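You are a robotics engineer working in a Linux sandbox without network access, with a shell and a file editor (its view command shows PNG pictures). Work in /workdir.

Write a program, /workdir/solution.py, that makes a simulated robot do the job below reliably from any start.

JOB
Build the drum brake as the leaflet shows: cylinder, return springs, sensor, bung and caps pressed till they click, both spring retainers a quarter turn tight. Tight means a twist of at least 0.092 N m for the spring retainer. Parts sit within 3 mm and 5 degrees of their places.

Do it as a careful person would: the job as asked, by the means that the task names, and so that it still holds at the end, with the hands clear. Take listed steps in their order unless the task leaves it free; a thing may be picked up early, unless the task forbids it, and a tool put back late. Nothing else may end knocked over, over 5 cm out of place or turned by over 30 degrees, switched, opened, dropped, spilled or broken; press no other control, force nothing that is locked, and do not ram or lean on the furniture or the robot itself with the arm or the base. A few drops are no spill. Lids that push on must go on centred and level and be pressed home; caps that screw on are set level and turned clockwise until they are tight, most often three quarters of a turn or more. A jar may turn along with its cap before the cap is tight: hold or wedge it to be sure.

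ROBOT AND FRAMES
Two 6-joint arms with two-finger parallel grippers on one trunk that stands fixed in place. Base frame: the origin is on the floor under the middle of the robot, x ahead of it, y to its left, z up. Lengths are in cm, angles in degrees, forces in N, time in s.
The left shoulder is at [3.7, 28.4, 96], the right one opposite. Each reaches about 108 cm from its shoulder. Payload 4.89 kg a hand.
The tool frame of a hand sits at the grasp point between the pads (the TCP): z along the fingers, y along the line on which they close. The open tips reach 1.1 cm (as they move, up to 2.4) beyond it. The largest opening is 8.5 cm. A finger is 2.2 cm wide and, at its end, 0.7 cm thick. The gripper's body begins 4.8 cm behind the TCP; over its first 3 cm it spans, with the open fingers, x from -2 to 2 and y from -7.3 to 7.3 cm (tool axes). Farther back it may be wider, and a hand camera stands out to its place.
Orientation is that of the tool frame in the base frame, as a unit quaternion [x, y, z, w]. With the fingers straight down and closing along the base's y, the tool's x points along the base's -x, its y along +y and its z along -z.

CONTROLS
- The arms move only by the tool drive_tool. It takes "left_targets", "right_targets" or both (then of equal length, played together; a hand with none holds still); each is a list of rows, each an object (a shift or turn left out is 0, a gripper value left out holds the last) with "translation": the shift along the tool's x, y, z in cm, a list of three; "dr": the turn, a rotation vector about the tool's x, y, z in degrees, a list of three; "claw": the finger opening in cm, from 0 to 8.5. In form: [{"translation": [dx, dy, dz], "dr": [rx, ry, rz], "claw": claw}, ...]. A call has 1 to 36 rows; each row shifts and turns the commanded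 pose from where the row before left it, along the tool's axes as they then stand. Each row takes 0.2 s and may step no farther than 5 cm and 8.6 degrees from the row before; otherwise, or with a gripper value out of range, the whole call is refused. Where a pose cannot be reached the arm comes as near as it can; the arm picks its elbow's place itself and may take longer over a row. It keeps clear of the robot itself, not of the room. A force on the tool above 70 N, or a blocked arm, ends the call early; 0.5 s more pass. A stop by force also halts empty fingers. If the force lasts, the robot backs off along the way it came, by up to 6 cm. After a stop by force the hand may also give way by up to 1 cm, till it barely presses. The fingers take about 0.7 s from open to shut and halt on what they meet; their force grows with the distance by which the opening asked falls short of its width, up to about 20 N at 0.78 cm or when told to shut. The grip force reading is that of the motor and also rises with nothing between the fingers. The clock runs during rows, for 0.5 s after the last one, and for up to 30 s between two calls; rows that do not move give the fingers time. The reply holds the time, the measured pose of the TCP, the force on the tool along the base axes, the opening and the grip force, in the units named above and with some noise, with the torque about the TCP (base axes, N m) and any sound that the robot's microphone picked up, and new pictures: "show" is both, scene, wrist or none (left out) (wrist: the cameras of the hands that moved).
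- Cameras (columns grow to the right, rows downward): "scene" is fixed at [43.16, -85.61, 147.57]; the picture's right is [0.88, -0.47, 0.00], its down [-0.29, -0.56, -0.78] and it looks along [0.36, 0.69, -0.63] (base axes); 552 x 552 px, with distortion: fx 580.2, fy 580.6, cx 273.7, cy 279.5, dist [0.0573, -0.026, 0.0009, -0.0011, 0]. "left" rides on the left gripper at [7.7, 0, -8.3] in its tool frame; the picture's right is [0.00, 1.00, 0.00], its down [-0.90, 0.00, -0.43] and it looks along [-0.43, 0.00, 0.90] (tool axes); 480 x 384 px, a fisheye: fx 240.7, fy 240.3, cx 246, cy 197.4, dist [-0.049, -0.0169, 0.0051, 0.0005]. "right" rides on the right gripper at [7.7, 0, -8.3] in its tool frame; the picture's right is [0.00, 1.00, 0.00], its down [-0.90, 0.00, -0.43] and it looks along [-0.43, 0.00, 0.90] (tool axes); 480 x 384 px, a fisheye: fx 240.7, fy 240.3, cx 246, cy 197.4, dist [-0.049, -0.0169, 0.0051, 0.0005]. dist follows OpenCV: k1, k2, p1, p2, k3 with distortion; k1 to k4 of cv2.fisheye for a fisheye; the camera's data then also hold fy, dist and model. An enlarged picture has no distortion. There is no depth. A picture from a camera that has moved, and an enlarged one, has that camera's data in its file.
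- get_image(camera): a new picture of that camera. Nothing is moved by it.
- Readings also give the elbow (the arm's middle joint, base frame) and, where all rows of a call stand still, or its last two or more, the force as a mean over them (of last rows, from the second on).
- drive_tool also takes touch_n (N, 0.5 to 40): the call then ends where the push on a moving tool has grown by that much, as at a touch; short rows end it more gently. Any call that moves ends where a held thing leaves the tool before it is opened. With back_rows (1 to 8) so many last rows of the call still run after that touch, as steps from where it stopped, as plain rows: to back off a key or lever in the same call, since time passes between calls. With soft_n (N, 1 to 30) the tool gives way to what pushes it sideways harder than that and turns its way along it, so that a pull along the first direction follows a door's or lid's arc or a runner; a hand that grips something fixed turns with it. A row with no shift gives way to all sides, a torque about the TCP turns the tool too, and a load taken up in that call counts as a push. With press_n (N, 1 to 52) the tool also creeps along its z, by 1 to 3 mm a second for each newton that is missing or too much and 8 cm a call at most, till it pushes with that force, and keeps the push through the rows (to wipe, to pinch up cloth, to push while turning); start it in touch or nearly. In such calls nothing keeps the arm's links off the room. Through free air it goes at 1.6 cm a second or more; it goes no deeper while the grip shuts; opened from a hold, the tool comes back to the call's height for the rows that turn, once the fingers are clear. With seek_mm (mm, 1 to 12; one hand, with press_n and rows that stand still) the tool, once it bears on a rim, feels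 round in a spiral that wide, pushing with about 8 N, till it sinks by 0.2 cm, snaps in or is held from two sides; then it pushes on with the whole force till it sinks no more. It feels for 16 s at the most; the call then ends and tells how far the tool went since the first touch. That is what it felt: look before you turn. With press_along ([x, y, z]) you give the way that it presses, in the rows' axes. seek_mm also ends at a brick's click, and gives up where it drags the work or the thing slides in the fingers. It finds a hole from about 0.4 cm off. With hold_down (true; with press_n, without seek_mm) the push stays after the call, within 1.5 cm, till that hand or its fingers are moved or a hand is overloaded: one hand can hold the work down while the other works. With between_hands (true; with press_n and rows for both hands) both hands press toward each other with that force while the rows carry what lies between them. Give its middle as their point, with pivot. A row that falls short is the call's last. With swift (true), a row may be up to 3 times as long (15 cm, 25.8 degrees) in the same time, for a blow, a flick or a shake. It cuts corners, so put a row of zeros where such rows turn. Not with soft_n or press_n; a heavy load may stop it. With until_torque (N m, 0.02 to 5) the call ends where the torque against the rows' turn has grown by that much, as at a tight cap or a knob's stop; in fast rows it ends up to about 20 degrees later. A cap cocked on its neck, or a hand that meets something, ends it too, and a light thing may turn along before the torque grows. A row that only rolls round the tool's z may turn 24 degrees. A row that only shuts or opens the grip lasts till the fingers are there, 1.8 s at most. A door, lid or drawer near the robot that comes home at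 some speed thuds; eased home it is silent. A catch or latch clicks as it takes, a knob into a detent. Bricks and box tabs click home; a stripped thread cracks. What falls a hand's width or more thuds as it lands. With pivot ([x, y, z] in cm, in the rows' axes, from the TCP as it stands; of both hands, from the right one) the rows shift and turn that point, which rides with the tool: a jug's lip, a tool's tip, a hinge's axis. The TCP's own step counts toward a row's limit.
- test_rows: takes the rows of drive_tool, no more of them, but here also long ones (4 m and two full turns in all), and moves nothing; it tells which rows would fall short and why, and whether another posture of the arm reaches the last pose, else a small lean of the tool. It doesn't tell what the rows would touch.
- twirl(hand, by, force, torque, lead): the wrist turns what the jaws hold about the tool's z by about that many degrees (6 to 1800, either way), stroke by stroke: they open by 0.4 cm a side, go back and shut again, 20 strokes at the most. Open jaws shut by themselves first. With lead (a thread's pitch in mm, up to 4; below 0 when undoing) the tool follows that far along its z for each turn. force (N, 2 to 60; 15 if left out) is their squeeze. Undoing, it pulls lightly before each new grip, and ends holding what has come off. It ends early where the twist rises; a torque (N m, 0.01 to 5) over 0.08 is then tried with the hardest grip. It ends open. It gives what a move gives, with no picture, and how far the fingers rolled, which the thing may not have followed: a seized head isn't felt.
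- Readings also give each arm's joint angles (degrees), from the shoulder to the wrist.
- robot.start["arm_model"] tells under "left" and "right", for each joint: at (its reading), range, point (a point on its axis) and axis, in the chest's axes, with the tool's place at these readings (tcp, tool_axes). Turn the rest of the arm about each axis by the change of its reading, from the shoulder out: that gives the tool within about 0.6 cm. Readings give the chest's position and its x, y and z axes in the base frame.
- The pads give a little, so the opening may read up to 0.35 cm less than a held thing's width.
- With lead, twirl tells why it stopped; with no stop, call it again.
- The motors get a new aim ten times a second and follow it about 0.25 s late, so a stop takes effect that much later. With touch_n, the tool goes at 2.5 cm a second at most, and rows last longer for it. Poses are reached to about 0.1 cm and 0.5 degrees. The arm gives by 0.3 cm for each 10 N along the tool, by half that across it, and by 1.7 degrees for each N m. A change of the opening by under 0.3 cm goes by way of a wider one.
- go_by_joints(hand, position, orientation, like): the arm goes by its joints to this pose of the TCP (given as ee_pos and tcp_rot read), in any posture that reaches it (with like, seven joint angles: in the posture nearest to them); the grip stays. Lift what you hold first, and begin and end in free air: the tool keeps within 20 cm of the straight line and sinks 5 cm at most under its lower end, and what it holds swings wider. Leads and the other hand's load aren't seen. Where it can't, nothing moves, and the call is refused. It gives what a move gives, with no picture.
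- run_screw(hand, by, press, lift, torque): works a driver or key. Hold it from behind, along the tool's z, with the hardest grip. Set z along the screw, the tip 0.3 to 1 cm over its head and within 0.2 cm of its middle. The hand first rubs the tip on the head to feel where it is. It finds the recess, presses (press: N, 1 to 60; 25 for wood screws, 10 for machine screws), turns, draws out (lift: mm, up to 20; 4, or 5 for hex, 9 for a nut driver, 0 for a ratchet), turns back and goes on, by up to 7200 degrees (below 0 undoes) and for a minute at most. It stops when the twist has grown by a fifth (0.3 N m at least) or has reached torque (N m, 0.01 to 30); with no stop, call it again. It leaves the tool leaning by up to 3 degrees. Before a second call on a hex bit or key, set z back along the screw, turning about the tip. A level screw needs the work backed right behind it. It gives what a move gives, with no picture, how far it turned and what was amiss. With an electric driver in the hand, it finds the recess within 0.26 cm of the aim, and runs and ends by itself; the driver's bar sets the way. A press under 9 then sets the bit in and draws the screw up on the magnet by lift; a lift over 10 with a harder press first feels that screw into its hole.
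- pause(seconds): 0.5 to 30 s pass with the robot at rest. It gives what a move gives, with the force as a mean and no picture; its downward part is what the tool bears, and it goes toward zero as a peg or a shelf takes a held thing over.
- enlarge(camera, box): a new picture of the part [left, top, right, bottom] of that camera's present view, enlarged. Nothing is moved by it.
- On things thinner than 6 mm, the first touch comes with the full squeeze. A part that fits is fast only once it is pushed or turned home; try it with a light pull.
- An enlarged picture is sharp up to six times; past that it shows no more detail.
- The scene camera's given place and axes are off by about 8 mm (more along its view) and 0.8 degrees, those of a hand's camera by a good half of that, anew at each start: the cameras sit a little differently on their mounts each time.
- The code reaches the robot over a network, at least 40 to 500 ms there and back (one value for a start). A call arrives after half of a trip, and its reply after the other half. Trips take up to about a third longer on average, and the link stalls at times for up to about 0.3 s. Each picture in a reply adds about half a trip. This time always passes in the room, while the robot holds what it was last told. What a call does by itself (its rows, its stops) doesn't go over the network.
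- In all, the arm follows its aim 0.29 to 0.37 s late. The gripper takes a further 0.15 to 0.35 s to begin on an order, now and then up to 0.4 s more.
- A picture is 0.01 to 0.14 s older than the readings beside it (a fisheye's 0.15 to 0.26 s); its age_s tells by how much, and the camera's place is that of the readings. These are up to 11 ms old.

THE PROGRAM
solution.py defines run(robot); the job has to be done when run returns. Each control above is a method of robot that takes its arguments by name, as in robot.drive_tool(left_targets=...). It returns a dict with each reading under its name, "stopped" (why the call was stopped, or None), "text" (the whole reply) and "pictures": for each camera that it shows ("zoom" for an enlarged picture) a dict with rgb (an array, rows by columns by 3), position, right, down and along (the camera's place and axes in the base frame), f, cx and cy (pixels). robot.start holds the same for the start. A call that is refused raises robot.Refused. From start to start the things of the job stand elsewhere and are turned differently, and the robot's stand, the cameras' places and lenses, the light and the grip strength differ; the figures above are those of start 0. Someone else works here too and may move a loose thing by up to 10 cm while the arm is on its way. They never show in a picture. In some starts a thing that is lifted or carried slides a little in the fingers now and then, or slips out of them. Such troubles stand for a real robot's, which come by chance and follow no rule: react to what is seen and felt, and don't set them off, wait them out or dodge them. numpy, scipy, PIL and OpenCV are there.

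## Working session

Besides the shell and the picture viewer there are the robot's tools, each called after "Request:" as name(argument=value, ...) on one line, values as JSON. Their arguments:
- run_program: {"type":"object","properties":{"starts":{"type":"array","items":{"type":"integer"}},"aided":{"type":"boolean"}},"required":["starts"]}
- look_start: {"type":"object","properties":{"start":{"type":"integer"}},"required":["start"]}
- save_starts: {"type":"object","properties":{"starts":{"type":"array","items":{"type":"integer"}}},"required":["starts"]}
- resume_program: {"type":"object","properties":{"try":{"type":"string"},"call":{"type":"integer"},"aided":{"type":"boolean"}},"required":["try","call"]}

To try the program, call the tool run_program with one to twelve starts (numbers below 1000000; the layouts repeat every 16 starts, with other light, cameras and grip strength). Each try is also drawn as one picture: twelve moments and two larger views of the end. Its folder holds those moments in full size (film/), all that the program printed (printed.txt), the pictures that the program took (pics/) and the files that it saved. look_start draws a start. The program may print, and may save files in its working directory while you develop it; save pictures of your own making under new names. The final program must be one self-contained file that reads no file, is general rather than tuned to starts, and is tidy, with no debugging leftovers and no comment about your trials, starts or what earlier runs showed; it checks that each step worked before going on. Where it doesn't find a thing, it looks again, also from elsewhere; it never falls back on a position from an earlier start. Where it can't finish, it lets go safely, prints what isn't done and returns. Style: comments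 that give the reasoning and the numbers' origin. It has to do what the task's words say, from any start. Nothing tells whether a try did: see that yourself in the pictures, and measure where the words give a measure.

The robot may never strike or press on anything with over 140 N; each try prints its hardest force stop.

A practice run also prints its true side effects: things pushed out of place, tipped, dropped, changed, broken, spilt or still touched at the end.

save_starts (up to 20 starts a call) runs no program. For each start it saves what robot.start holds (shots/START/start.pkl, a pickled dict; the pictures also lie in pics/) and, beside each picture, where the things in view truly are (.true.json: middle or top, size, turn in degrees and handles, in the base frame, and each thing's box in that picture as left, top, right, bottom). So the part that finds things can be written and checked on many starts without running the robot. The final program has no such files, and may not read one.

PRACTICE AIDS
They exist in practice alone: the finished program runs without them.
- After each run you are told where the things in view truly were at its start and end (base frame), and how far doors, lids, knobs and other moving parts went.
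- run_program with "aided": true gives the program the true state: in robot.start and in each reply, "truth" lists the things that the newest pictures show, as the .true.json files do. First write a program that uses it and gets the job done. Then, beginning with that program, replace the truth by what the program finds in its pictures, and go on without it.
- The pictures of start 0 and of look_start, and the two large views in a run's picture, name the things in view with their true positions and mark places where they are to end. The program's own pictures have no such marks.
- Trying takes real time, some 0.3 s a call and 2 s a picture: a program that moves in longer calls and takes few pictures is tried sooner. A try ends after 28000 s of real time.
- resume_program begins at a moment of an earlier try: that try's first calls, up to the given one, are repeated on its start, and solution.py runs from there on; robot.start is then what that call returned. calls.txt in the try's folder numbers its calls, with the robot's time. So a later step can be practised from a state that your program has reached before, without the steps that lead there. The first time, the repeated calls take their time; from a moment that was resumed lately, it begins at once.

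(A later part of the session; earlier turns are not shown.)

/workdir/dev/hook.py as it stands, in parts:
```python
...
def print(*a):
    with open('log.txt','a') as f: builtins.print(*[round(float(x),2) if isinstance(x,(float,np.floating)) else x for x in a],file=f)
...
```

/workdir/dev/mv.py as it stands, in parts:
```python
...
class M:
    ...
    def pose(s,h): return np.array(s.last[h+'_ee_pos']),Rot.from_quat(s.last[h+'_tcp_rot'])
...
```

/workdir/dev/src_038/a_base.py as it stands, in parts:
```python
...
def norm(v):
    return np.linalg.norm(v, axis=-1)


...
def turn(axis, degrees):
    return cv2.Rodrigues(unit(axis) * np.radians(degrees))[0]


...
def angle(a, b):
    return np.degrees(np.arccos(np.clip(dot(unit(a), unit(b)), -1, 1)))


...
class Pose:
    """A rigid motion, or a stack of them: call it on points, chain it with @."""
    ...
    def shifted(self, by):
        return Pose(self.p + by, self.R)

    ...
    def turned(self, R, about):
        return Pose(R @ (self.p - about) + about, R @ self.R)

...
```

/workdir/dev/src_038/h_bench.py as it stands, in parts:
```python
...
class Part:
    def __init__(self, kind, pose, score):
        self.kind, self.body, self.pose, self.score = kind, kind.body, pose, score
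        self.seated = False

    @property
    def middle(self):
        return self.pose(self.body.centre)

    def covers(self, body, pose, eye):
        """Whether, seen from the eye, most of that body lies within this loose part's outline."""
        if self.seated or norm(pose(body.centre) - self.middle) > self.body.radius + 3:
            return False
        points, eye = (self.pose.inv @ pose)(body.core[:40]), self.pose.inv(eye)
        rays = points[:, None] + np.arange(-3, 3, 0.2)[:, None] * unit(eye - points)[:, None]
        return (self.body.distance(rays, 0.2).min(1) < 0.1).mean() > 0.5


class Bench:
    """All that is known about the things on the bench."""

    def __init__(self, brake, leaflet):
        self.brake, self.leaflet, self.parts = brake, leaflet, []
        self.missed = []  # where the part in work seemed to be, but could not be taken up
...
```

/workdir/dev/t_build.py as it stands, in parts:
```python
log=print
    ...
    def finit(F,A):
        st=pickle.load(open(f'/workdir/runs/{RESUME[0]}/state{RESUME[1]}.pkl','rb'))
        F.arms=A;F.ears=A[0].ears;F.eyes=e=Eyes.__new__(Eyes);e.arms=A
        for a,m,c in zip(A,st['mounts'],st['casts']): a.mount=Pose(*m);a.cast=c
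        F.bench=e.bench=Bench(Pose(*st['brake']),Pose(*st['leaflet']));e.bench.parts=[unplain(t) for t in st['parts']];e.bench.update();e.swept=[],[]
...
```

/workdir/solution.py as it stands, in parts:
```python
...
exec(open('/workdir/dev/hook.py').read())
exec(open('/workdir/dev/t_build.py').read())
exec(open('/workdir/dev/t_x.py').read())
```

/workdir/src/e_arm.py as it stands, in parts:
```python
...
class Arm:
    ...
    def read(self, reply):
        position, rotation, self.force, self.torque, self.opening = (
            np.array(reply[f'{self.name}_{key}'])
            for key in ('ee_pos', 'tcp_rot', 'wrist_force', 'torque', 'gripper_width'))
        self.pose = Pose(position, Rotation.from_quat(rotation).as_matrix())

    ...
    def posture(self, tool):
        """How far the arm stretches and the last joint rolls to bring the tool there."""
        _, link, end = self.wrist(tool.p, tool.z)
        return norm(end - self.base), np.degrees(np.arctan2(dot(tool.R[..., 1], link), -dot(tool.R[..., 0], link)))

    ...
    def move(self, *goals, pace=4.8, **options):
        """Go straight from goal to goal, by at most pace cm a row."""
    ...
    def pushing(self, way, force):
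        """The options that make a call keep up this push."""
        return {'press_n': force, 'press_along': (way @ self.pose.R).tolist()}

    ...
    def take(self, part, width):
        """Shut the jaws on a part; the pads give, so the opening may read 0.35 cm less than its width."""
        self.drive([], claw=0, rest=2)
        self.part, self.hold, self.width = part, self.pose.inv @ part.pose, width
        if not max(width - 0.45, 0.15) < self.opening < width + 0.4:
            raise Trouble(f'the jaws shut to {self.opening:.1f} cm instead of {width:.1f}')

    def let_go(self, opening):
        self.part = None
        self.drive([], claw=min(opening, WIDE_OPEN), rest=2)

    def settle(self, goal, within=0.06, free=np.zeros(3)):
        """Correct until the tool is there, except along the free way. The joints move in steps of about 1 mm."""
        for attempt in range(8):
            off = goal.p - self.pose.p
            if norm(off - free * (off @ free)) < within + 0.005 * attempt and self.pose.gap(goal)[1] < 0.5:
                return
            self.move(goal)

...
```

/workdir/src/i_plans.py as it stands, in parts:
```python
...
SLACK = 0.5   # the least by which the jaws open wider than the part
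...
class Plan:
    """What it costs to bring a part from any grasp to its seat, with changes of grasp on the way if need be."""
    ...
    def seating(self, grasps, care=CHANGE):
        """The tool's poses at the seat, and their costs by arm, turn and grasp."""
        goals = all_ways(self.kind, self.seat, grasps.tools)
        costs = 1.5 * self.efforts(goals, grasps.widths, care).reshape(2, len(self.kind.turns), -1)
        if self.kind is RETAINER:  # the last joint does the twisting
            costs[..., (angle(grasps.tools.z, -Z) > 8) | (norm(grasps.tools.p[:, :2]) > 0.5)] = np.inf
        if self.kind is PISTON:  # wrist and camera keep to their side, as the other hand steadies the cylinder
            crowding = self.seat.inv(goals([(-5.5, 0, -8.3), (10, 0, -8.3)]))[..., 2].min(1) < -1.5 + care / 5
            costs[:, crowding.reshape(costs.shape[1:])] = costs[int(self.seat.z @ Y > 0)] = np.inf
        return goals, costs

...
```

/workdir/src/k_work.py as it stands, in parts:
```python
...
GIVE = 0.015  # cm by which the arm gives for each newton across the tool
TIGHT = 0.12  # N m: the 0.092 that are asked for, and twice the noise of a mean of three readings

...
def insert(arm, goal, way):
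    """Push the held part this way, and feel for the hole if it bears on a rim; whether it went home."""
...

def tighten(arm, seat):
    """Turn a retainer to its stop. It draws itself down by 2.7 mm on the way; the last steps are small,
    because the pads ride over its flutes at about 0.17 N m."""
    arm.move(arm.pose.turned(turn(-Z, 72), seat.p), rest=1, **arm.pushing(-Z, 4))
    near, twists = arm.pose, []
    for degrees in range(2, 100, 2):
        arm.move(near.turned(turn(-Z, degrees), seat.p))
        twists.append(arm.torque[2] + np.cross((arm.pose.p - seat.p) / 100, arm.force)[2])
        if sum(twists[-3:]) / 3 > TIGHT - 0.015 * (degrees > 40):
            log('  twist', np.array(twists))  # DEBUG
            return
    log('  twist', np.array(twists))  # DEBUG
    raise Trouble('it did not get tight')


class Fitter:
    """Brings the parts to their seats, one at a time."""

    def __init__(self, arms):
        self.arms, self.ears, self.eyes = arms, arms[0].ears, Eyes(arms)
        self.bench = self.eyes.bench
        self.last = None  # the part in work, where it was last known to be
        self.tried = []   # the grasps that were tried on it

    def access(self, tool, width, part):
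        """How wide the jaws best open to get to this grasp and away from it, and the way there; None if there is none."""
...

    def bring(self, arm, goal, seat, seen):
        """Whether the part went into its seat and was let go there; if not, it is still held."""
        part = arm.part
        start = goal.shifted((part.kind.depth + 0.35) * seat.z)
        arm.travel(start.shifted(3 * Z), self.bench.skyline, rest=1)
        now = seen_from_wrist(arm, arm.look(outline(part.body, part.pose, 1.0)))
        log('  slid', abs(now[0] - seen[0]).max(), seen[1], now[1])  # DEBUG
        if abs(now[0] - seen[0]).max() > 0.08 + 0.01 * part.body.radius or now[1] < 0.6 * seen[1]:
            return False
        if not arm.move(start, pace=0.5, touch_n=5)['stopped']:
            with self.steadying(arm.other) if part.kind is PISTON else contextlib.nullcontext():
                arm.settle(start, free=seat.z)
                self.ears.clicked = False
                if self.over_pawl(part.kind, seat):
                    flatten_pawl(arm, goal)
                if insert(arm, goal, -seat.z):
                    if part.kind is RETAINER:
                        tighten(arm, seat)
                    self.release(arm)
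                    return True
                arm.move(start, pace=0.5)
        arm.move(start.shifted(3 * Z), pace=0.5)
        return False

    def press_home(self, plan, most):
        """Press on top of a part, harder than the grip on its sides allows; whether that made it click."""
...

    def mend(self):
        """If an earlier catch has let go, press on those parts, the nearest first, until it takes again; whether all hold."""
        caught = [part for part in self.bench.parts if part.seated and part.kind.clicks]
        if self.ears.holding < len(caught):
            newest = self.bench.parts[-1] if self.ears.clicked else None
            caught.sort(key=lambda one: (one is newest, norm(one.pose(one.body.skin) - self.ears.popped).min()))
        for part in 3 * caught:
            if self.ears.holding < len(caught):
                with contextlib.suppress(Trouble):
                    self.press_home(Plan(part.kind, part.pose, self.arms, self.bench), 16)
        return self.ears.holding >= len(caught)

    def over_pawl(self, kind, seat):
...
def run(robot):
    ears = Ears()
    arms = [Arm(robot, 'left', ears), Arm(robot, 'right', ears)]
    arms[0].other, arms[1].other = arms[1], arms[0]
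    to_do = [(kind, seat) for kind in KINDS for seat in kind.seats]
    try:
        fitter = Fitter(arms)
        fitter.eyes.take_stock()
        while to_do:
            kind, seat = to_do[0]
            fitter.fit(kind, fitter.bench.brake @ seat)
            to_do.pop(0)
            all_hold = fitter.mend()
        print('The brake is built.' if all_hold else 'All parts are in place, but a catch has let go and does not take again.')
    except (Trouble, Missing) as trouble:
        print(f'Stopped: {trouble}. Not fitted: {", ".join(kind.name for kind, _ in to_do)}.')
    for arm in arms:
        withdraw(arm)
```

```bash
cd /workdir; cp -r src dev/src_040; python - <<'E'
import re
p='src/k_work.py';s=open(p).read()
a=s.index('def tighten(');b=s.index('class Fitter:')
s=s[:a]+'''def tighten(arm, seat):
    """Turn a retainer to its stop; whether that was felt. It draws itself down by 2.7 mm on the way.

    At the stop the pads soon ride over its flutes; so the last steps are small, and a grip that slips is taken anew.
    """
    part = arm.part
    arm.move(arm.pose.turned(turn(-Z, 72), seat.p), rest=1, **arm.pushing(-Z, 4))
    for grip in range(4):
        if grip:
            arm.let_go(arm.width + 2 * SLACK)
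            arm.settle(Pose(np.r_[seat.p[:2], arm.pose.p[2]], turn(Z, 50) @ arm.pose.R))
            arm.take(part, arm.width)
        twists = []
        for _ in range(25):
            arm.move(arm.pose.turned(turn(-Z, 2), seat.p))
            twists.append(arm.torque[2] + np.cross((arm.pose.p - seat.p) / 100, arm.force)[2])
            if sum(twists[-3:]) / 3 > TIGHT - 0.01 * grip:
                log('  twist', grip, np.array(twists))  # DEBUG
                return True
        log(' !twist', grip, np.array(twists))  # DEBUG
    return False


'''+s[b:]
def sub(a,b):
    global s
    assert s.count(a)==1,a
    s=s.replace(a,b)
sub("TIGHT = 0.12  # N m: the 0.092 that are asked for, and twice the noise of a mean of three readings",
    "TIGHT = 0.155  # N m: well over the 0.092 asked for, as readings scatter by 0.02, and under the 0.2 that a weak grip bears")
sub('''                    if part.kind is RETAINER:
                        tighten(arm, seat)
''','''                    if part.kind is RETAINER and not tighten(arm, seat):
                        self.doubts.append('a spring retainer was turned, but was not felt to get tight')
''')
sub('''        self.tried = []   # the grasps that were tried on it
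''','''        self.tried = []   # the grasps that were tried on it
        self.doubts = []  # what may be amiss with the parts that are fitted
''')
sub('''            all_hold = fitter.mend()
        print('The brake is built.' if all_hold else 'All parts are in place, but a catch has let go and does not take again.')
''','''            fitter.mend()
        if not fitter.all_hold:
            fitter.doubts.append('a catch has let go and does not take again')
        print(f'All parts are in place, but {" and ".join(fitter.doubts)}.' if fitter.doubts else 'The brake is built.')
''')
sub('''    def mend(self):
        """If an earlier catch has let go, press on those parts, the nearest first, until it takes again; whether all hold."""
        caught = [part for part in self.bench.parts if part.seated and part.kind.clicks]
        if self.ears.holding < len(caught):
            newest = self.bench.parts[-1] if self.ears.clicked else None
            caught.sort(key=lambda one: (one is newest, norm(one.pose(one.body.skin) - self.ears.popped).min()))
        for part in 3 * caught:
            if self.ears.holding < len(caught):
                with contextlib.suppress(Trouble):
                    self.press_home(Plan(part.kind, part.pose, self.arms, self.bench), 16)
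        return self.ears.holding >= len(caught)
''','''    @property
    def caught(self):
        return [part for part in self.bench.parts if part.seated and part.kind.clicks]

    @property
    def all_hold(self):
        return self.ears.holding >= len(self.caught)

    def mend(self):
        """If an earlier catch has let go, press on those parts, the nearest first, until it takes again."""
        if self.all_hold:
            return
        newest = self.bench.parts[-1] if self.ears.clicked else None
        for part in 3 * sorted(self.caught, key=lambda one: (one is newest, norm(one.pose(one.body.skin) - self.ears.popped).min())):
            if not self.all_hold:
                with contextlib.suppress(Trouble):
                    self.press_home(Plan(part.kind, part.pose, self.arms, self.bench), 16)
''')
open(p,'w').write(s)
p='src/i_plans.py';s=open(p).read()
sub('''        if self.kind is RETAINER:  # the last joint does the twisting
            costs[..., (angle(grasps.tools.z, -Z) > 8) | (norm(grasps.tools.p[:, :2]) > 0.5)] = np.inf
''','''        if self.kind is RETAINER:  # the last joint does the twisting, by up to 122 degrees
            costs[..., (angle(grasps.tools.z, -Z) > 8) | (norm(grasps.tools.p[:, :2]) > 0.5)] = np.inf
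            costs[np.abs([arm.posture(goals)[1] for arm in self.arms]).reshape(costs.shape) > ROLL - 122] += 1
''')
open(p,'w').write(s)
p='dev/t_build.py';s=open(p).read()
sub("F.arms=A;","F.arms=A;F.doubts=[];")
open(p,'w').write(s)
E
./build; ./build dev; cat solution.py; cat src/h_bench.py
```

```text
2318 lines; longest 138
RESUME=None;STOP='none'
exec(open('/workdir/dev/hook.py').read())
exec(open('/workdir/dev/t_build.py').read())


# ---------------------------------------------------------------------------- what lies where

SURE = 0.52  # true parts score 0.55 to 0.9
LOOSE, RESTING = (1, 1, 0.5, 12, 12, 30), (1, 1, 0.005, 0.05, 0.05, 30)  # how far a fit may move a part
SCORE = operator.attrgetter('score')


class Part:
    def __init__(self, kind, pose, score):
        self.kind, self.body, self.pose, self.score = kind, kind.body, pose, score
        self.seated = False

    @property
    def middle(self):
        return self.pose(self.body.centre)

    def covers(self, body, pose, eye):
        """Whether, seen from the eye, most of that body lies within this loose part's outline."""
        if self.seated or norm(pose(body.centre) - self.middle) > self.body.radius + 3:
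            return False
        points, eye = (self.pose.inv @ pose)(body.core[:40]), self.pose.inv(eye)
        rays = points[:, None] + np.arange(-3, 3, 0.2)[:, None] * unit(eye - points)[:, None]
        return (self.body.distance(rays, 0.2).min(1) < 0.1).mean() > 0.5


class Bench:
    """All that is known about the things on the bench."""

    def __init__(self, brake, leaflet):
        self.brake, self.leaflet, self.parts = brake, leaflet, []
        self.missed = []  # where the part in work seemed to be, but could not be taken up
        self.level = brake.p[2] + BENCH
        self.fixed = [(PLATE, brake), (TRAYS, brake)]
        self.floor = Relief.level(self.level).plus([(TRAYS, brake), (LEAFLET, leaflet)])
        self.ground = self.floor.plus([(PLATE, brake)])
        # for travelling: a loose part that has not been found yet may lie anywhere
        self.skyline = Relief.level(self.level + 5).plus([(LEAFLET, leaflet), (BRAKE_TOP, brake)])
        self.relief = self.ground

    def update(self, add=None, remove=None):
        self.parts = [part for part in [*self.parts, add] if part not in (None, remove)]
        self.relief = self.ground.plus(self.things())
        if add and (add.pose(add.body.skin)[:, 2] > self.skyline.height(add.pose(add.body.skin), 0) + 0.5).any():
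            self.skyline = self.skyline.plus([(add.body, add.pose)])

    def things(self):
        return [(part.body, part.pose) for part in self.parts]

    def hollows(self):
        return Hollows(self.floor, [(PLATE, self.brake)] + self.things())

    def loose(self, kind):
        return [part for part in self.parts if part.kind is kind and not part.seated]

    def off_limits(self, points, eye):
        """Which points are beyond the bench's edges, or behind the leaflet as seen from the eye."""
        x, y, _ = np.moveaxis(self.brake.inv(points), -1, 0)
        out = (y < BENCH_FRONT - 5) | (abs(x) > BENCH_HALF + 3)
        local, eye = self.leaflet.inv(points), self.leaflet.inv(eye)
        normal = LEAFLET_SLOPE @ Z
        on_face = eye + (local - eye) * (eye @ normal / ((eye - local) @ normal))[..., None]
        for spot in (local, on_face):
            out |= (abs(spot[..., 0]) < LEAFLET_HALF + 1) & (spot[..., 1] > -0.8)
        return out

    def lowered(self, kind, pose, eye, relief):
        """The pose moved along the line of sight until the part lies level on what is under it; and leaning, if it may."""
        body = kind.body
        sight = pose(body.centre) - eye
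        if (norm((pose(body.core[:100]) - self.brake.p)[:, :2]) < PLATE_RADIUS).mean() < 0.85:
            relief = self.floor  # it may reach in under the plate
        for _ in range(2):
            support = np.median(relief.height(pose(body.core[:200]), 0))
            pose = pose.shifted(sight * (support - pose(body.skin)[:, 2].min()) / sight[2])
        points, balance = pose(body.core[:400]), pose(kind.balance)
        if body.radius < 3 or np.ptp(relief.height(points, 0)) < 0.3:
            return [pose]
        # the lowest that its weight can get, by a lift and two small tilts, with no point under the ground
        lift, *slope = linprog(X, -np.c_[np.ones(len(points)), (points - balance)[:, :2]], points[:, 2] - relief.height(points, 0),
                               bounds=[(None, None), (-0.4, 0.4), (-0.4, 0.4)]).x
        if kind.bar:
            slope = pose.R[:2, 0] * (pose.R[:2, 0] @ slope)
        return [pose, pose.turned(swing(Z, Z - np.r_[slope, 0]), balance).shifted(sight * lift / sight[2])]

    def judged(self, kind, pose, views, cap=1.0, give=LOOSE, reaches=(0.6, 0.3, 0.15)):
        """The part fitted to the views, scored by its edges, its colour, and by whether it neither floats nor sinks in."""
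        body = kind.body
        things = self.fixed + [(part.body, part.pose) for part in self.parts
                               if norm(part.middle - pose(body.centre)) < part.body.radius + body.radius + 5]
        fit = Fit(body, pose, views, reaches, things, (pose, np.eye(3), give), most=int(90 + 20 * body.radius))
        points = fit.pose(thinned(body.skin, 500))
        gap = min(points[:, 2].min() - self.level, *(other.distance(at.inv(points)).min() for other, at in things))
        overlap = sum((other.distance(at.inv(fit.pose(body.core[:200])), 0.0) < -0.05).mean() for other, at in things)
        overlap += any(norm(fit.pose(body.centre) - self.brake((*at, TRAY + 0.3))) < 0.6 for at in SOCKETS)  # they look like caps
        tint = max(view.tint_match(kind, fit.pose) for view in views)
        score = ((0.7 * fit.score + 0.3 * fit.weakest) * (0.6 + 0.4 * tint) * min(1, 0.5 + fit.seen)
                 - 0.3 * max(abs(gap) - 0.15, 0) - overlap)
        return Part(kind, fit.pose, min(score - kind.oddness(fit.pose), cap))

    def polished(self, part, views):
        """The best fit that can be got to from this one."""
        for _ in range(3):
            part, *rivals = (self.judged(part.kind, pose, views, reaches=(0.5, 0.25, 0.12))
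                             for pose in variants(part.kind, part.pose))
            best = max(rivals, key=SCORE)
            if best.score < part.score + 0.02:
                break
            part = best
        part = self.judged(part.kind, right_way_round(part.kind, part.pose, views), views, reaches=(0.15, 0.08))
        if part.kind.round:  # so simple a shape may fit by chance, but then it leaves other edges unexplained
            part.score += 0.3 * (np.mean([view.explained(part.kind, part.pose) for view in views]) - 0.8)
        else:
            part.score += part.kind.oddness(part.pose)
        return part

    def identify(self, kinds, views, middles, span, tries=20):
        """What may be parts of these kinds, besides the known ones, within the span of the views' middles."""
        guesses = {kind: [] for kind in kinds}
        half = max(span) + 1.3 * max(kind.body.radius for kind in kinds) + 1
        for view, middle in zip(views, middles):
            chart = Chart(view, middle, half, self.fixed + self.things(), self.off_limits)
            for kind in kinds:
                matches = list(chart.guesses(kind, span))
                if matches:
                    tint = view.tint_match(kind, stacked([pose for _, pose in matches]))
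                    guesses[kind] += [(score * (0.6 + 0.4 * t), pose, view) for (score, pose), t in zip(matches, tint)]
        relief, found = self.ground.plus([(part.body, part.pose) for part in self.parts if part.seated]), []
        for kind in kinds:
            tried = []
            for likeness, pose, view in sorted(guesses[kind], key=lambda guess: -guess[0]):
                if len(tried) < tries and not any(part.covers(kind.body, pose, view.eye.p) for part in self.parts):
                    poses = self.lowered(kind, pose, view.eye.p, relief)
                    if not any(kind.alike(poses[0], other, 0.7, 25) for other in tried):
                        tried.append(poses[0])
                        middle = poses[0](kind.body.centre)
                        near = sorted((v for v in set(views) if v is view or v.shows(middle, 15)), key=lambda v: norm(v.eye.p - middle))
                        found += [self.judged(kind, pose, near[:3], likeness + 0.05, give) for pose in poses for give in (LOOSE, RESTING)]
        return found
```

```bash
cd /workdir; python - <<'E'
p='src/k_work.py';s=open(p).read()
def sub(a,b):
    global s
    assert s.count(a)==1,a
    s=s.replace(a,b)
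sub('''                if insert(arm, goal, -seat.z):
                    if part.kind is RETAINER and not tighten(arm, seat):
                        self.doubts.append('a spring retainer was turned, but was not felt to get tight')
''','''                if insert(arm, goal, -seat.z) and (part.kind is not RETAINER or self.lock(arm, seat)):
''')
sub('''        self.doubts = []  # what may be amiss with the parts that are fitted
''','''        self.tight = {}   # by its seat, whether a retainer's stop was felt
''')
sub('''    def bring(self, arm, goal, seat, seen):''','''    def lock(self, arm, seat):
        """Turn the held retainer; whether it is fast. If no stop is felt, a light pull tells whether it missed its pin."""
        self.tight[seat] = tighten(arm, seat)
        return self.tight[seat] or arm.move(arm.pose.shifted(1.2 * Z), pace=0.2, touch_n=5)['stopped']

    def bring(self, arm, goal, seat, seen):''')
sub('''        if not fitter.all_hold:
            fitter.doubts.append('a catch has let go and does not take again')
        print(f'All parts are in place, but {" and ".join(fitter.doubts)}.' if fitter.doubts else 'The brake is built.')
''','''        flaws = [flaw for flaw, fine in (('a catch has let go and does not take again', fitter.all_hold),
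                                         ('a retainer was not felt to get tight', all(fitter.tight.values()))) if not fine]
        print(f'All parts are in place, but {" and ".join(flaws)}.' if flaws else 'The brake is built.')
''')
open(p,'w').write(s)
p='dev/t_build.py';s=open(p).read()
sub("F.doubts=[];","F.tight={};")
open(p,'w').write(s)
E
cat src/a_base.py; ./build
```

```text
"""Builds the drum brake of the leaflet with two arms and their hand cameras.

Lengths are in cm, angles in degrees, forces in N. Shapes and seats were measured in enlarged
pictures of the parts; where anything lies is found anew at every start, by fitting these
shapes to the edges in the pictures.
"""
import contextlib
import functools
import itertools
import operator
import re

import cv2
import numpy as np
from scipy import ndimage
from scipy.optimize import least_squares, linprog
from scipy.spatial.distance import cdist
from scipy.spatial.transform import Rotation

X, Y, Z = np.eye(3)


class Trouble(Exception):
    """A step did not work out; the message says what was seen or felt."""


class Missing(Exception):
    """A part is nowhere to be seen, from wherever one looks."""


def first(choices, otherwise):
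    for choice in choices:
        return choice
    raise Trouble(otherwise)


# ---------------------------------------------------------------------------- geometry

def norm(v):
    return np.linalg.norm(v, axis=-1)


def dot(a, b):
    return (a * b).sum(-1)


def unit(v):
    v = np.asarray(v, float)
    return v / np.maximum(norm(v), 1e-12)[..., None]


def turn(axis, degrees):
    return cv2.Rodrigues(unit(axis) * np.radians(degrees))[0]


def rotvec(R):
    return Rotation.from_matrix(R).as_rotvec(degrees=True)


def from_rotvec(v):
    return turn(v, norm(v))


def angle(a, b):
    return np.degrees(np.arccos(np.clip(dot(unit(a), unit(b)), -1, 1)))


def heading(v):
    return np.degrees(np.arctan2(v[..., 1], v[..., 0]))


def bearing(degrees):
    """Level unit vectors with these headings."""
    a = np.radians(degrees)
    return np.stack([np.cos(a), np.sin(a), np.zeros_like(a)], -1)


def swing(a, b):
    """The least rotation that takes direction a to direction b."""
    axis = np.cross(a, b)
    if norm(axis) < 1e-9:
        axis = np.cross(a, X if abs(unit(a)[0]) < 0.9 else Y)
    return turn(axis, angle(a, b))


def frame(y, z):
    """Right-handed axes with this z, and y as near to the given one as can be."""
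    x = unit(np.cross(y, z))
    return np.stack(np.broadcast_arrays(x, np.cross(unit(z), x), unit(z)), -1)


def cheapest(costs):
    """The indices of the finite costs, one array for each axis, the lowest cost first."""
    return np.unravel_index(np.argsort(costs, None, kind='stable')[:np.isfinite(costs).sum()], np.shape(costs))


class Pose:
    """A rigid motion, or a stack of them: call it on points, chain it with @."""

    def __init__(self, p=(0, 0, 0), R=np.eye(3)):
        self.p, self.R = np.array(p, float), np.array(R, float)

    def __call__(self, points):
        points = np.asarray(points)
        return points @ self.R.swapaxes(-1, -2) + (self.p[..., None, :] if points.ndim > 1 else self.p)

    def __matmul__(self, other):
        return Pose(self(other.p), self.R @ other.R)

    def __getitem__(self, index):
        return Pose(self.p[index], self.R[index])

    def batches(self):
        """A long stack, a few poses at a time, to spare the memory."""
        return (self[i:i + 100] for i in range(0, len(self.p), 100))

    @property
    def z(self):
        return self.R[..., 2]

    @property
    def inv(self):
        back = self.R.swapaxes(-1, -2)
        return Pose(-dot(back, self.p[..., None, :]), back)

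    def shifted(self, by):
        return Pose(self.p + by, self.R)

    def advanced(self, length):
        return self.shifted(length * self.z)

    def turned(self, R, about):
        return Pose(R @ (self.p - about) + about, R @ self.R)

    def toward(self, other, share):
        return Pose(self.p + share * (other.p - self.p),
                    self.R @ from_rotvec(share * rotvec(self.R.T @ other.R)))

    def gap(self, other):
        """Distance and angle to another pose."""
        return norm(other.p - self.p), norm(rotvec(self.R.T @ other.R))


def stacked(poses):
    """One flat stack out of poses, or of stacks of them."""
    return Pose(np.vstack([pose.p for pose in poses]), np.vstack([pose.R.reshape(-1, 3, 3) for pose in poses]))
2321 lines; longest 138
```

Request:
run_program(starts=[77,78,79,80,81,82,83,84])

```text
start 77: the program ran to its end; ended at 1707 s after 692 calls; force stops 0; side effects: none; picture: runs/041_start77/film.png
truly, at the start (base frame, cm): brake piston middle [61.7, 25.1, 75.2], turned -82.0 degrees; brake piston middle [70.1, 39.8, 76.2], turned -82.0 degrees; silver brake shoe middle [84.5, 17.5, 75.9], turned -85.0 degrees; blue brake shoe middle [80.9, -23.0, 75.9], turned 76.0 degrees; adjuster strut middle [64.4, 44.8, 75.5], turned -90.0 degrees; yellow hold-down spring middle [71.3, -47.4, 74.7], turned -13.0 degrees; yellow hold-down spring middle [70.3, -38.0, 76.1], turned 33.0 degrees; handbrake lever middle [73.2, -53.3, 74.6], turned 64.0 degrees; adjuster pawl middle [62.3, -48.1, 74.3], turned -103.0 degrees; wheel cylinder middle [99.2, 41.9, 76.1], turned 130.0 degrees; red return spring middle [76.8, 43.0, 75.8], turned 96.0 degrees; green return spring middle [82.0, 33.1, 76.2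], turned 166.0 degrees; spring retainer middle [87.7, -54.8, 74.4], turned -135.0 degrees; spring retainer middle [71.0, -10.8, 74.4], turned 89.0 degrees; white pivot cap middle [98.0, -47.8, 74.5], turned -55.0 degrees; white pivot cap middle [62.7, -23.5, 74.5], turned 78.0 degrees
truly, at the end (base frame, cm): brake piston middle [89.3, 1.5, 79.1], turned 90.0 degrees; brake piston middle [89.3, -3.5, 79.1], turned -90.0 degrees; silver brake shoe middle [80.0, 5.3, 79.2], turned -90.0 degrees; blue brake shoe middle [80.0, -7.4, 79.2], turned -90.0 degrees; adjuster strut middle [83.5, -1.0, 79.4], turned -90.0 degrees; yellow hold-down spring middle [79.8, -10.2, 80.4], turned -126.0 degrees; yellow hold-down spring middle [79.7, 8.1, 80.4], turned 124.0 degrees; handbrake lever middle [80.6, -7.0, 79.9], turned -90.0 degrees; adjuster pawl middle [83.9, 5.1, 79.9], turned -88.0 degrees; wheel cylinder middle [89.3, -1.0, 78.4], turned 90.0 degrees; red return spring middle [86.1, -1.0, 79.5], turned -90.0 degrees; green return spring middle [73.9, -1.0, 79.5], turned 90.0 degrees; spring retainer middle [79.7, -10.2, 82.0], turned 175.0 degrees; spring retainer middle [79.7, 8.2, 82.0], turned -37.0 degrees; white pivot cap middle [85.3, 7.4, 81.0], turned -21.0 degrees; white pivot cap middle [85.3, -9.4, 81.0], turned -128.0 degrees
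silver shoe: it is not where it was seen
hold-down spring: it is not where it was seen
The brake is built.

start 78: the program ran to its end; ended at 1796 s after 736 calls; force stops 0; side effects: none; picture: runs/041_start78/film.png
truly, at the start (base frame, cm): brake piston middle [88.7, 42.7, 75.2], turned -116.0 degrees; brake piston middle [71.5, 37.5, 76.2], turned 76.0 degrees; silver brake shoe middle [72.6, 6.9, 75.9], turned -83.0 degrees; blue brake shoe middle [88.8, -23.6, 75.9], turned -87.0 degrees; adjuster strut middle [80.4, 26.8, 76.7], turned 5.0 degrees; yellow hold-down spring middle [66.8, -6.8, 75.1], turned 159.0 degrees; yellow hold-down spring middle [62.7, -29.0, 75.1], turned -87.0 degrees; handbrake lever middle [108.0, -34.0, 74.6], turned 22.0 degrees; adjuster pawl middle [90.4, -40.8, 75.3], turned -112.0 degrees; wheel cylinder middle [70.1, 18.3, 76.1], turned 60.0 degrees; red return spring middle [64.4, 39.3, 75.1], turned -107.0 degrees; green return spring middle [78.5, 35.7, 75.5], turned 111.0 degrees; spring retainer middle [73.7, -19.5, 74.4], turned 155.0 degrees; spring retainer middle [66.3, -34.4, 75.0], turned -6.0 degrees; white pivot cap middle [100.8, -52.4, 74.5], turned 5.0 degrees; white pivot cap middle [78.8, -46.0, 75.5], turned 97.0 degrees
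truly, at the end (base frame, cm): brake piston middle [89.3, -8.5, 79.1], turned -90.0 degrees; brake piston middle [89.3, -3.5, 79.1], turned 90.0 degrees; silver brake shoe middle [80.0, 0.3, 79.2], turned -90.0 degrees; blue brake shoe middle [80.0, -12.3, 79.2], turned -90.0 degrees; adjuster strut middle [83.4, -6.0, 79.4], turned -90.0 degrees; yellow hold-down spring middle [79.7, 3.1, 80.4], turned -111.0 degrees; yellow hold-down spring middle [79.6, -15.2, 80.4], turned -16.0 degrees; handbrake lever middle [80.6, -11.9, 79.9], turned -90.0 degrees; adjuster pawl middle [83.8, 0.1, 79.9], turned -88.0 degrees; wheel cylinder middle [89.3, -6.0, 78.4], turned 90.0 degrees; red return spring middle [86.1, -6.0, 79.5], turned 90.0 degrees; green return spring middle [73.9, -6.0, 79.5], turned -90.0 degrees; spring retainer middle [79.7, 3.2, 82.0], turned 15.0 degrees; spring retainer middle [79.7, -15.2, 82.0], turned -156.0 degrees; white pivot cap middle [85.2, 2.3, 81.0], turned 65.0 degrees; white pivot cap middle [85.3, -14.4, 81.0], turned 126.0 degrees
The brake is built.

start 79: the program ran to its end; ended at 1912 s after 686 calls; force stops 0; side effects: none; picture: runs/041_start79/film.png
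truly, at the start (base frame, cm): brake piston middle [70.4, 33.8, 76.2], turned 175.0 degrees; brake piston middle [90.1, 42.6, 75.2], turned -139.0 degrees; silver brake shoe middle [80.5, 13.7, 75.9], turned -82.0 degrees; blue brake shoe middle [76.9, -24.0, 75.9], turned 93.0 degrees; adjuster strut middle [98.8, 26.6, 74.8], turned 101.0 degrees; yellow hold-down spring middle [98.0, -11.8, 75.1], turned -54.0 degrees; yellow hold-down spring middle [81.5, -39.1, 76.1], turned 24.0 degrees; handbrake lever middle [96.7, -37.8, 74.6], turned 18.0 degrees; adjuster pawl middle [75.4, -57.9, 74.3], turned 6.0 degrees; wheel cylinder middle [61.8, 31.6, 76.1], turned 117.0 degrees; red return spring middle [79.6, 35.1, 75.9], turned -40.0 degrees; green return spring middle [96.1, 7.7, 74.9], turned -107.0 degrees; spring retainer middle [90.5, -49.1, 75.4], turned -149.0 degrees; spring retainer middle [67.0, -15.3, 74.4], turned 73.0 degrees; white pivot cap middle [71.0, -44.9, 75.5], turned -154.0 degrees; white pivot cap middle [78.6, -52.2, 74.5], turned -69.0 degrees
truly, at the end (base frame, cm): brake piston middle [89.3, -3.5, 79.1], turned 90.0 degrees; brake piston middle [89.3, -8.5, 79.1], turned -90.0 degrees; silver brake shoe middle [80.0, 0.3, 79.2], turned -90.0 degrees; blue brake shoe middle [80.0, -12.3, 79.2], turned -90.0 degrees; adjuster strut middle [83.4, -6.0, 79.4], turned -90.0 degrees; yellow hold-down spring middle [79.6, 3.2, 80.4], turned -141.0 degrees; yellow hold-down spring middle [79.6, -15.2, 80.4], turned 98.0 degrees; handbrake lever middle [80.6, -11.9, 79.9], turned -90.0 degrees; adjuster pawl middle [83.8, 0.1, 79.9], turned -88.0 degrees; wheel cylinder middle [89.3, -6.0, 78.4], turned 90.0 degrees; red return spring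 middle [86.1, -6.0, 79.5], turned 90.0 degrees; green return spring middle [73.9, -6.0, 79.5], turned 90.0 degrees; spring retainer middle [79.7, -15.2, 82.0], turned 80.0 degrees; spring retainer middle [79.7, 3.2, 82.0], turned 4.0 degrees; white pivot cap middle [85.2, -14.4, 81.1], turned -122.0 degrees; white pivot cap middle [85.2, 2.4, 81.0], turned -66.0 degrees
piston: it is not where it was seen
pivot cap: the pawl under it is not flat
The brake is built.

start 80: the program ran to its end; ended at 1886 s after 722 calls; force stops 0; side effects: none; picture: runs/041_start80/film.png
truly, at the start (base frame, cm): brake piston middle [77.3, 47.5, 75.2], turned 116.0 degrees; brake piston middle [61.2, 45.0, 75.2], turned -76.0 degrees; silver brake shoe middle [83.1, 12.5, 75.9], turned -99.0 degrees; blue brake shoe middle [73.5, -14.8, 75.9], turned -130.0 degrees; adjuster strut middle [79.5, 36.5, 76.7], turned -90.0 degrees; yellow hold-down spring middle [85.7, -58.2, 75.1], turned 80.0 degrees; yellow hold-down spring middle [93.4, -19.8, 75.1], turned -131.0 degrees; handbrake lever middle [103.8, -40.3, 74.6], turned 40.0 degrees; adjuster pawl middle [89.6, -36.8, 75.3], turned 86.0 degrees; wheel cylinder middle [101.3, 30.0, 76.1], turned -99.0 degrees; red return spring middle [83.6, 36.2, 75.5], turned -96.0 degrees; green return spring middle [95.4, 43.6, 75.2], turned -157.0 degrees; spring retainer middle [73.6, -50.9, 74.4], turned 51.0 degrees; spring retainer middle [77.7, -28.1, 74.4], turned 73.0 degrees; white pivot cap middle [87.8, -51.7, 74.5], turned -141.0 degrees; white pivot cap middle [92.4, -50.2, 74.5], turned 119.0 degrees
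truly, at the end (base frame, cm): brake piston middle [89.3, 1.5, 79.1], turned 90.0 degrees; brake piston middle [89.3, -3.5, 79.1], turned -90.0 degrees; silver brake shoe middle [80.1, 5.3, 79.2], turned -90.0 degrees; blue brake shoe middle [80.0, -7.3, 79.2], turned -90.0 degrees; adjuster strut middle [83.5, -1.0, 79.4], turned -90.0 degrees; yellow hold-down spring middle [79.8, -10.2, 80.4], turned 171.0 degrees; yellow hold-down spring middle [79.7, 8.1, 80.4], turned -84.0 degrees; handbrake lever middle [80.6, -7.0, 79.9], turned -90.0 degrees; adjuster pawl middle [83.9, 5.1, 79.9], turned -88.0 degrees; wheel cylinder middle [89.3, -1.0, 78.4], turned -90.0 degrees; red return spring middle [86.1, -1.0, 79.5], turned -90.0 degrees; green return spring middle [73.9, -1.0, 79.5], turned -90.0 degrees; spring retainer middle [79.7, -10.2, 82.0], turned -4.0 degrees; spring retainer middle [79.7, 8.2, 82.0], turned 44.0 degrees; white pivot cap middle [85.3, 7.3, 81.0], turned -48.0 degrees; white pivot cap middle [85.3, -9.4, 81.0], turned 44.0 degrees
spring retainer: it is not where it was seen
The brake is built.

start 81: the program ran to its end; ended at 1980 s after 809 calls; force stops 0; side effects: none; picture: runs/041_start81/film.png
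truly, at the start (base frame, cm): brake piston middle [66.2, 12.3, 75.2], turned 118.0 degrees; brake piston middle [63.1, -4.3, 75.2], turned 18.0 degrees; silver brake shoe middle [81.5, 4.9, 75.9], turned -106.0 degrees; blue brake shoe middle [80.8, -27.9, 75.9], turned -79.0 degrees; adjuster strut middle [80.2, 25.7, 75.8], turned -3.0 degrees; yellow hold-down spring middle [65.2, -61.9, 75.1], turned -32.0 degrees; yellow hold-down spring middle [60.6, -32.6, 75.1], turned 2.0 degrees; handbrake lever middle [79.5, -43.9, 75.6], turned 172.0 degrees; adjuster pawl middle [65.9, -47.0, 74.7], turned 36.0 degrees; wheel cylinder middle [100.8, 28.8, 76.1], turned -13.0 degrees; red return spring middle [70.8, 34.4, 75.8], turned 35.0 degrees; green return spring middle [96.5, 17.8, 74.9], turned 100.0 degrees; spring retainer middle [76.5, -61.9, 74.4], turned 59.0 degrees; spring retainer middle [86.3, -39.0, 75.0], turned -1.0 degrees; white pivot cap middle [76.3, -56.4, 74.5], turned 46.0 degrees; white pivot cap middle [88.9, -45.2, 75.5], turned 90.0 degrees
truly, at the end (base frame, cm): brake piston middle [89.3, -13.5, 79.1], turned -91.0 degrees; brake piston middle [89.3, -8.5, 79.1], turned 90.0 degrees; silver brake shoe middle [80.0, -4.6, 79.2], turned -89.0 degrees; blue brake shoe middle [80.0, -17.3, 79.2], turned -90.0 degrees; adjuster strut middle [83.4, -11.0, 79.4], turned -90.0 degrees; yellow hold-down spring middle [79.7, -20.2, 80.4], turned -67.0 degrees; yellow hold-down spring middle [79.6, -1.8, 80.4], turned 96.0 degrees; handbrake lever middle [80.6, -16.9, 79.9], turned -90.0 degrees; adjuster pawl middle [83.8, -4.7, 79.9], turned -89.0 degrees; wheel cylinder middle [89.3, -11.0, 78.4], turned -90.0 degrees; red return spring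 middle [86.1, -11.0, 79.5], turned -90.0 degrees; green return spring middle [73.9, -11.0, 79.5], turned 91.0 degrees; spring retainer middle [79.7, -20.2, 82.0], turned 1.0 degrees; spring retainer middle [79.7, -1.8, 82.0], turned 162.0 degrees; white pivot cap middle [85.2, -2.5, 81.0], turned -21.0 degrees; white pivot cap middle [85.2, -19.3, 81.0], turned 0.0 degrees
piston: it does not sit right
The brake is built.

start 82: the program ran to its end; ended at 1873 s after 747 calls; force stops 0; side effects: none; picture: runs/041_start82/film.png
truly, at the start (base frame, cm): brake piston middle [61.5, 22.4, 75.2], turned 86.0 degrees; brake piston middle [70.5, 44.5, 75.2], turned 71.0 degrees; silver brake shoe middle [73.5, 12.9, 75.9], turned -96.0 degrees; blue brake shoe middle [79.5, -28.3, 75.9], turned -85.0 degrees; adjuster strut middle [79.8, 29.6, 76.2], turned -24.0 degrees; yellow hold-down spring middle [86.0, -55.5, 75.1], turned -96.0 degrees; yellow hold-down spring middle [71.7, -55.8, 75.1], turned 65.0 degrees; handbrake lever middle [105.2, -43.5, 74.6], turned 68.0 degrees; adjuster pawl middle [96.0, -28.8, 74.3], turned -53.0 degrees; wheel cylinder middle [65.2, 43.4, 76.1], turned -69.0 degrees; red return spring middle [99.7, 33.7, 75.1], turned -143.0 degrees; green return spring middle [82.1, 36.8, 75.8], turned -169.0 degrees; spring retainer middle [75.1, -49.7, 75.4], turned -10.0 degrees; spring retainer middle [69.5, -45.5, 75.4], turned -97.0 degrees; white pivot cap middle [61.4, -23.4, 74.5], turned -161.0 degrees; white pivot cap middle [62.3, -31.4, 74.5], turned -19.0 degrees
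truly, at the end (base frame, cm): brake piston middle [89.3, -3.5, 79.1], turned 90.0 degrees; brake piston middle [89.3, -8.5, 79.1], turned -90.0 degrees; silver brake shoe middle [79.9, 0.3, 79.2], turned -90.0 degrees; blue brake shoe middle [80.0, -12.3, 79.2], turned -90.0 degrees; adjuster strut middle [83.4, -6.0, 79.4], turned -90.0 degrees; yellow hold-down spring middle [79.6, 3.1, 80.4], turned -126.0 degrees; yellow hold-down spring middle [79.7, -15.2, 80.4], turned 148.0 degrees; handbrake lever middle [80.6, -11.9, 79.9], turned -90.0 degrees; adjuster pawl middle [83.7, 0.1, 79.8], turned -89.0 degrees; wheel cylinder middle [89.3, -6.0, 78.4], turned 90.0 degrees; red return spring middle [86.1, -6.0, 79.5], turned -90.0 degrees; green return spring middle [73.9, -6.0, 79.5], turned 90.0 degrees; spring retainer middle [79.7, -15.2, 82.0], turned -70.0 degrees; spring retainer middle [79.7, 3.2, 82.0], turned -149.0 degrees; white pivot cap middle [85.3, -14.4, 81.1], turned -151.0 degrees; white pivot cap middle [85.2, 2.4, 81.1], turned 34.0 degrees
pawl: the jaws shut to 0.4 cm instead of 1.6
The brake is built.

start 83: the program ran to its end; ended at 1872 s after 760 calls; force stops 0; side effects: none; picture: runs/041_start83/film.png
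truly, at the start (base frame, cm): brake piston middle [81.5, 52.0, 75.3], turned 77.0 degrees; brake piston middle [84.4, 35.4, 76.2], turned -32.0 degrees; silver brake shoe middle [83.0, 20.0, 75.9], turned -94.0 degrees; blue brake shoe middle [82.6, -10.5, 75.9], turned -91.0 degrees; adjuster strut middle [62.8, 27.2, 74.8], turned 124.0 degrees; yellow hold-down spring middle [89.6, -34.6, 76.1], turned 52.0 degrees; yellow hold-down spring middle [66.9, 1.8, 75.1], turned -80.0 degrees; handbrake lever middle [84.8, -49.3, 74.6], turned 57.0 degrees; adjuster pawl middle [74.9, -31.9, 75.3], turned 152.0 degrees; wheel cylinder middle [69.9, 55.5, 76.1], turned 55.0 degrees; red return spring middle [98.2, 44.6, 74.9], turned -80.0 degrees; green return spring middle [88.7, 49.7, 75.4], turned -139.0 degrees; spring retainer middle [66.2, -20.8, 74.4], turned -71.0 degrees; spring retainer middle [98.2, -32.1, 74.4], turned 5.0 degrees; white pivot cap middle [66.9, -15.8, 74.5], turned 129.0 degrees; white pivot cap middle [89.6, -25.1, 75.5], turned -12.0 degrees
truly, at the end (base frame, cm): brake piston middle [89.3, 1.5, 79.1], turned -90.0 degrees; brake piston middle [89.3, 6.5, 79.1], turned 90.0 degrees; silver brake shoe middle [80.0, 10.4, 79.2], turned -90.0 degrees; blue brake shoe middle [80.0, -2.4, 79.2], turned -91.0 degrees; adjuster strut middle [83.5, 4.0, 79.4], turned -90.0 degrees; yellow hold-down spring middle [79.7, -5.2, 80.4], turned 97.0 degrees; yellow hold-down spring middle [79.6, 13.2, 80.4], turned -2.0 degrees; handbrake lever middle [80.6, -2.1, 79.9], turned -91.0 degrees; adjuster pawl middle [83.6, 10.3, 79.9], turned -92.0 degrees; wheel cylinder middle [89.3, 4.0, 78.4], turned -90.0 degrees; red return spring middle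 [86.1, 4.0, 79.5], turned -90.0 degrees; green return spring middle [73.9, 4.0, 79.5], turned 90.0 degrees; spring retainer middle [79.7, 13.2, 82.0], turned -157.0 degrees; spring retainer middle [79.7, -5.2, 82.0], turned -77.0 degrees; white pivot cap middle [85.2, 12.5, 81.0], turned 116.0 degrees; white pivot cap middle [85.3, -4.5, 81.0], turned -78.0 degrees
wheel cylinder: it slipped out of the fingers
strut: it is not where it was seen
The brake is built.

start 84: the program ran to its end; ended at 1794 s after 720 calls; force stops 0; side effects: none; picture: runs/041_start84/film.png
truly, at the start (base frame, cm): brake piston middle [61.9, 24.2, 75.2], turned 158.0 degrees; brake piston middle [73.9, 38.0, 75.2], turned 158.0 degrees; silver brake shoe middle [64.4, -6.8, 75.9], turned -27.0 degrees; blue brake shoe middle [75.7, -27.3, 75.9], turned -94.0 degrees; adjuster strut middle [80.1, 15.6, 75.3], turned 121.0 degrees; yellow hold-down spring middle [61.9, -31.3, 75.1], turned 94.0 degrees; yellow hold-down spring middle [90.8, -35.6, 75.1], turned 133.0 degrees; handbrake lever middle [96.7, -63.4, 74.6], turned 103.0 degrees; adjuster pawl middle [66.2, -59.6, 74.3], turned 147.0 degrees; wheel cylinder middle [97.5, 23.7, 76.1], turned -17.0 degrees; red return spring middle [86.4, 33.7, 75.9], turned -102.0 degrees; green return spring middle [100.3, 14.3, 74.9], turned -88.0 degrees; spring retainer middle [78.6, -59.9, 74.4], turned -116.0 degrees; spring retainer middle [66.4, -36.2, 74.4], turned 0.0 degrees; white pivot cap middle [97.5, -29.3, 74.5], turned -169.0 degrees; white pivot cap middle [79.6, -51.3, 75.5], turned 124.0 degrees
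truly, at the end (base frame, cm): brake piston middle [89.3, -8.5, 79.1], turned 90.0 degrees; brake piston middle [89.3, -13.5, 79.1], turned -91.0 degrees; silver brake shoe middle [80.0, -4.7, 79.2], turned -90.0 degrees; blue brake shoe middle [80.0, -17.4, 79.2], turned -90.0 degrees; adjuster strut middle [83.6, -11.0, 79.4], turned -90.0 degrees; yellow hold-down spring middle [79.7, -1.9, 80.4], turned -175.0 degrees; yellow hold-down spring middle [79.7, -20.2, 80.4], turned -142.0 degrees; handbrake lever middle [80.6, -17.0, 79.9], turned -90.0 degrees; adjuster pawl middle [83.8, -4.9, 79.9], turned -89.0 degrees; wheel cylinder middle [89.3, -11.0, 78.4], turned -91.0 degrees; red return spring middle [86.1, -11.0, 79.5], turned 90.0 degrees; green return spring middle [73.9, -11.0, 79.5], turned -90.0 degrees; spring retainer middle [79.7, -20.2, 82.0], turned -161.0 degrees; spring retainer middle [79.7, -1.8, 82.0], turned -89.0 degrees; white pivot cap middle [85.3, -19.5, 81.1], turned -23.0 degrees; white pivot cap middle [85.2, -2.6, 81.0], turned 99.0 degrees
green return spring: it slipped out of the fingers
The brake is built.
```

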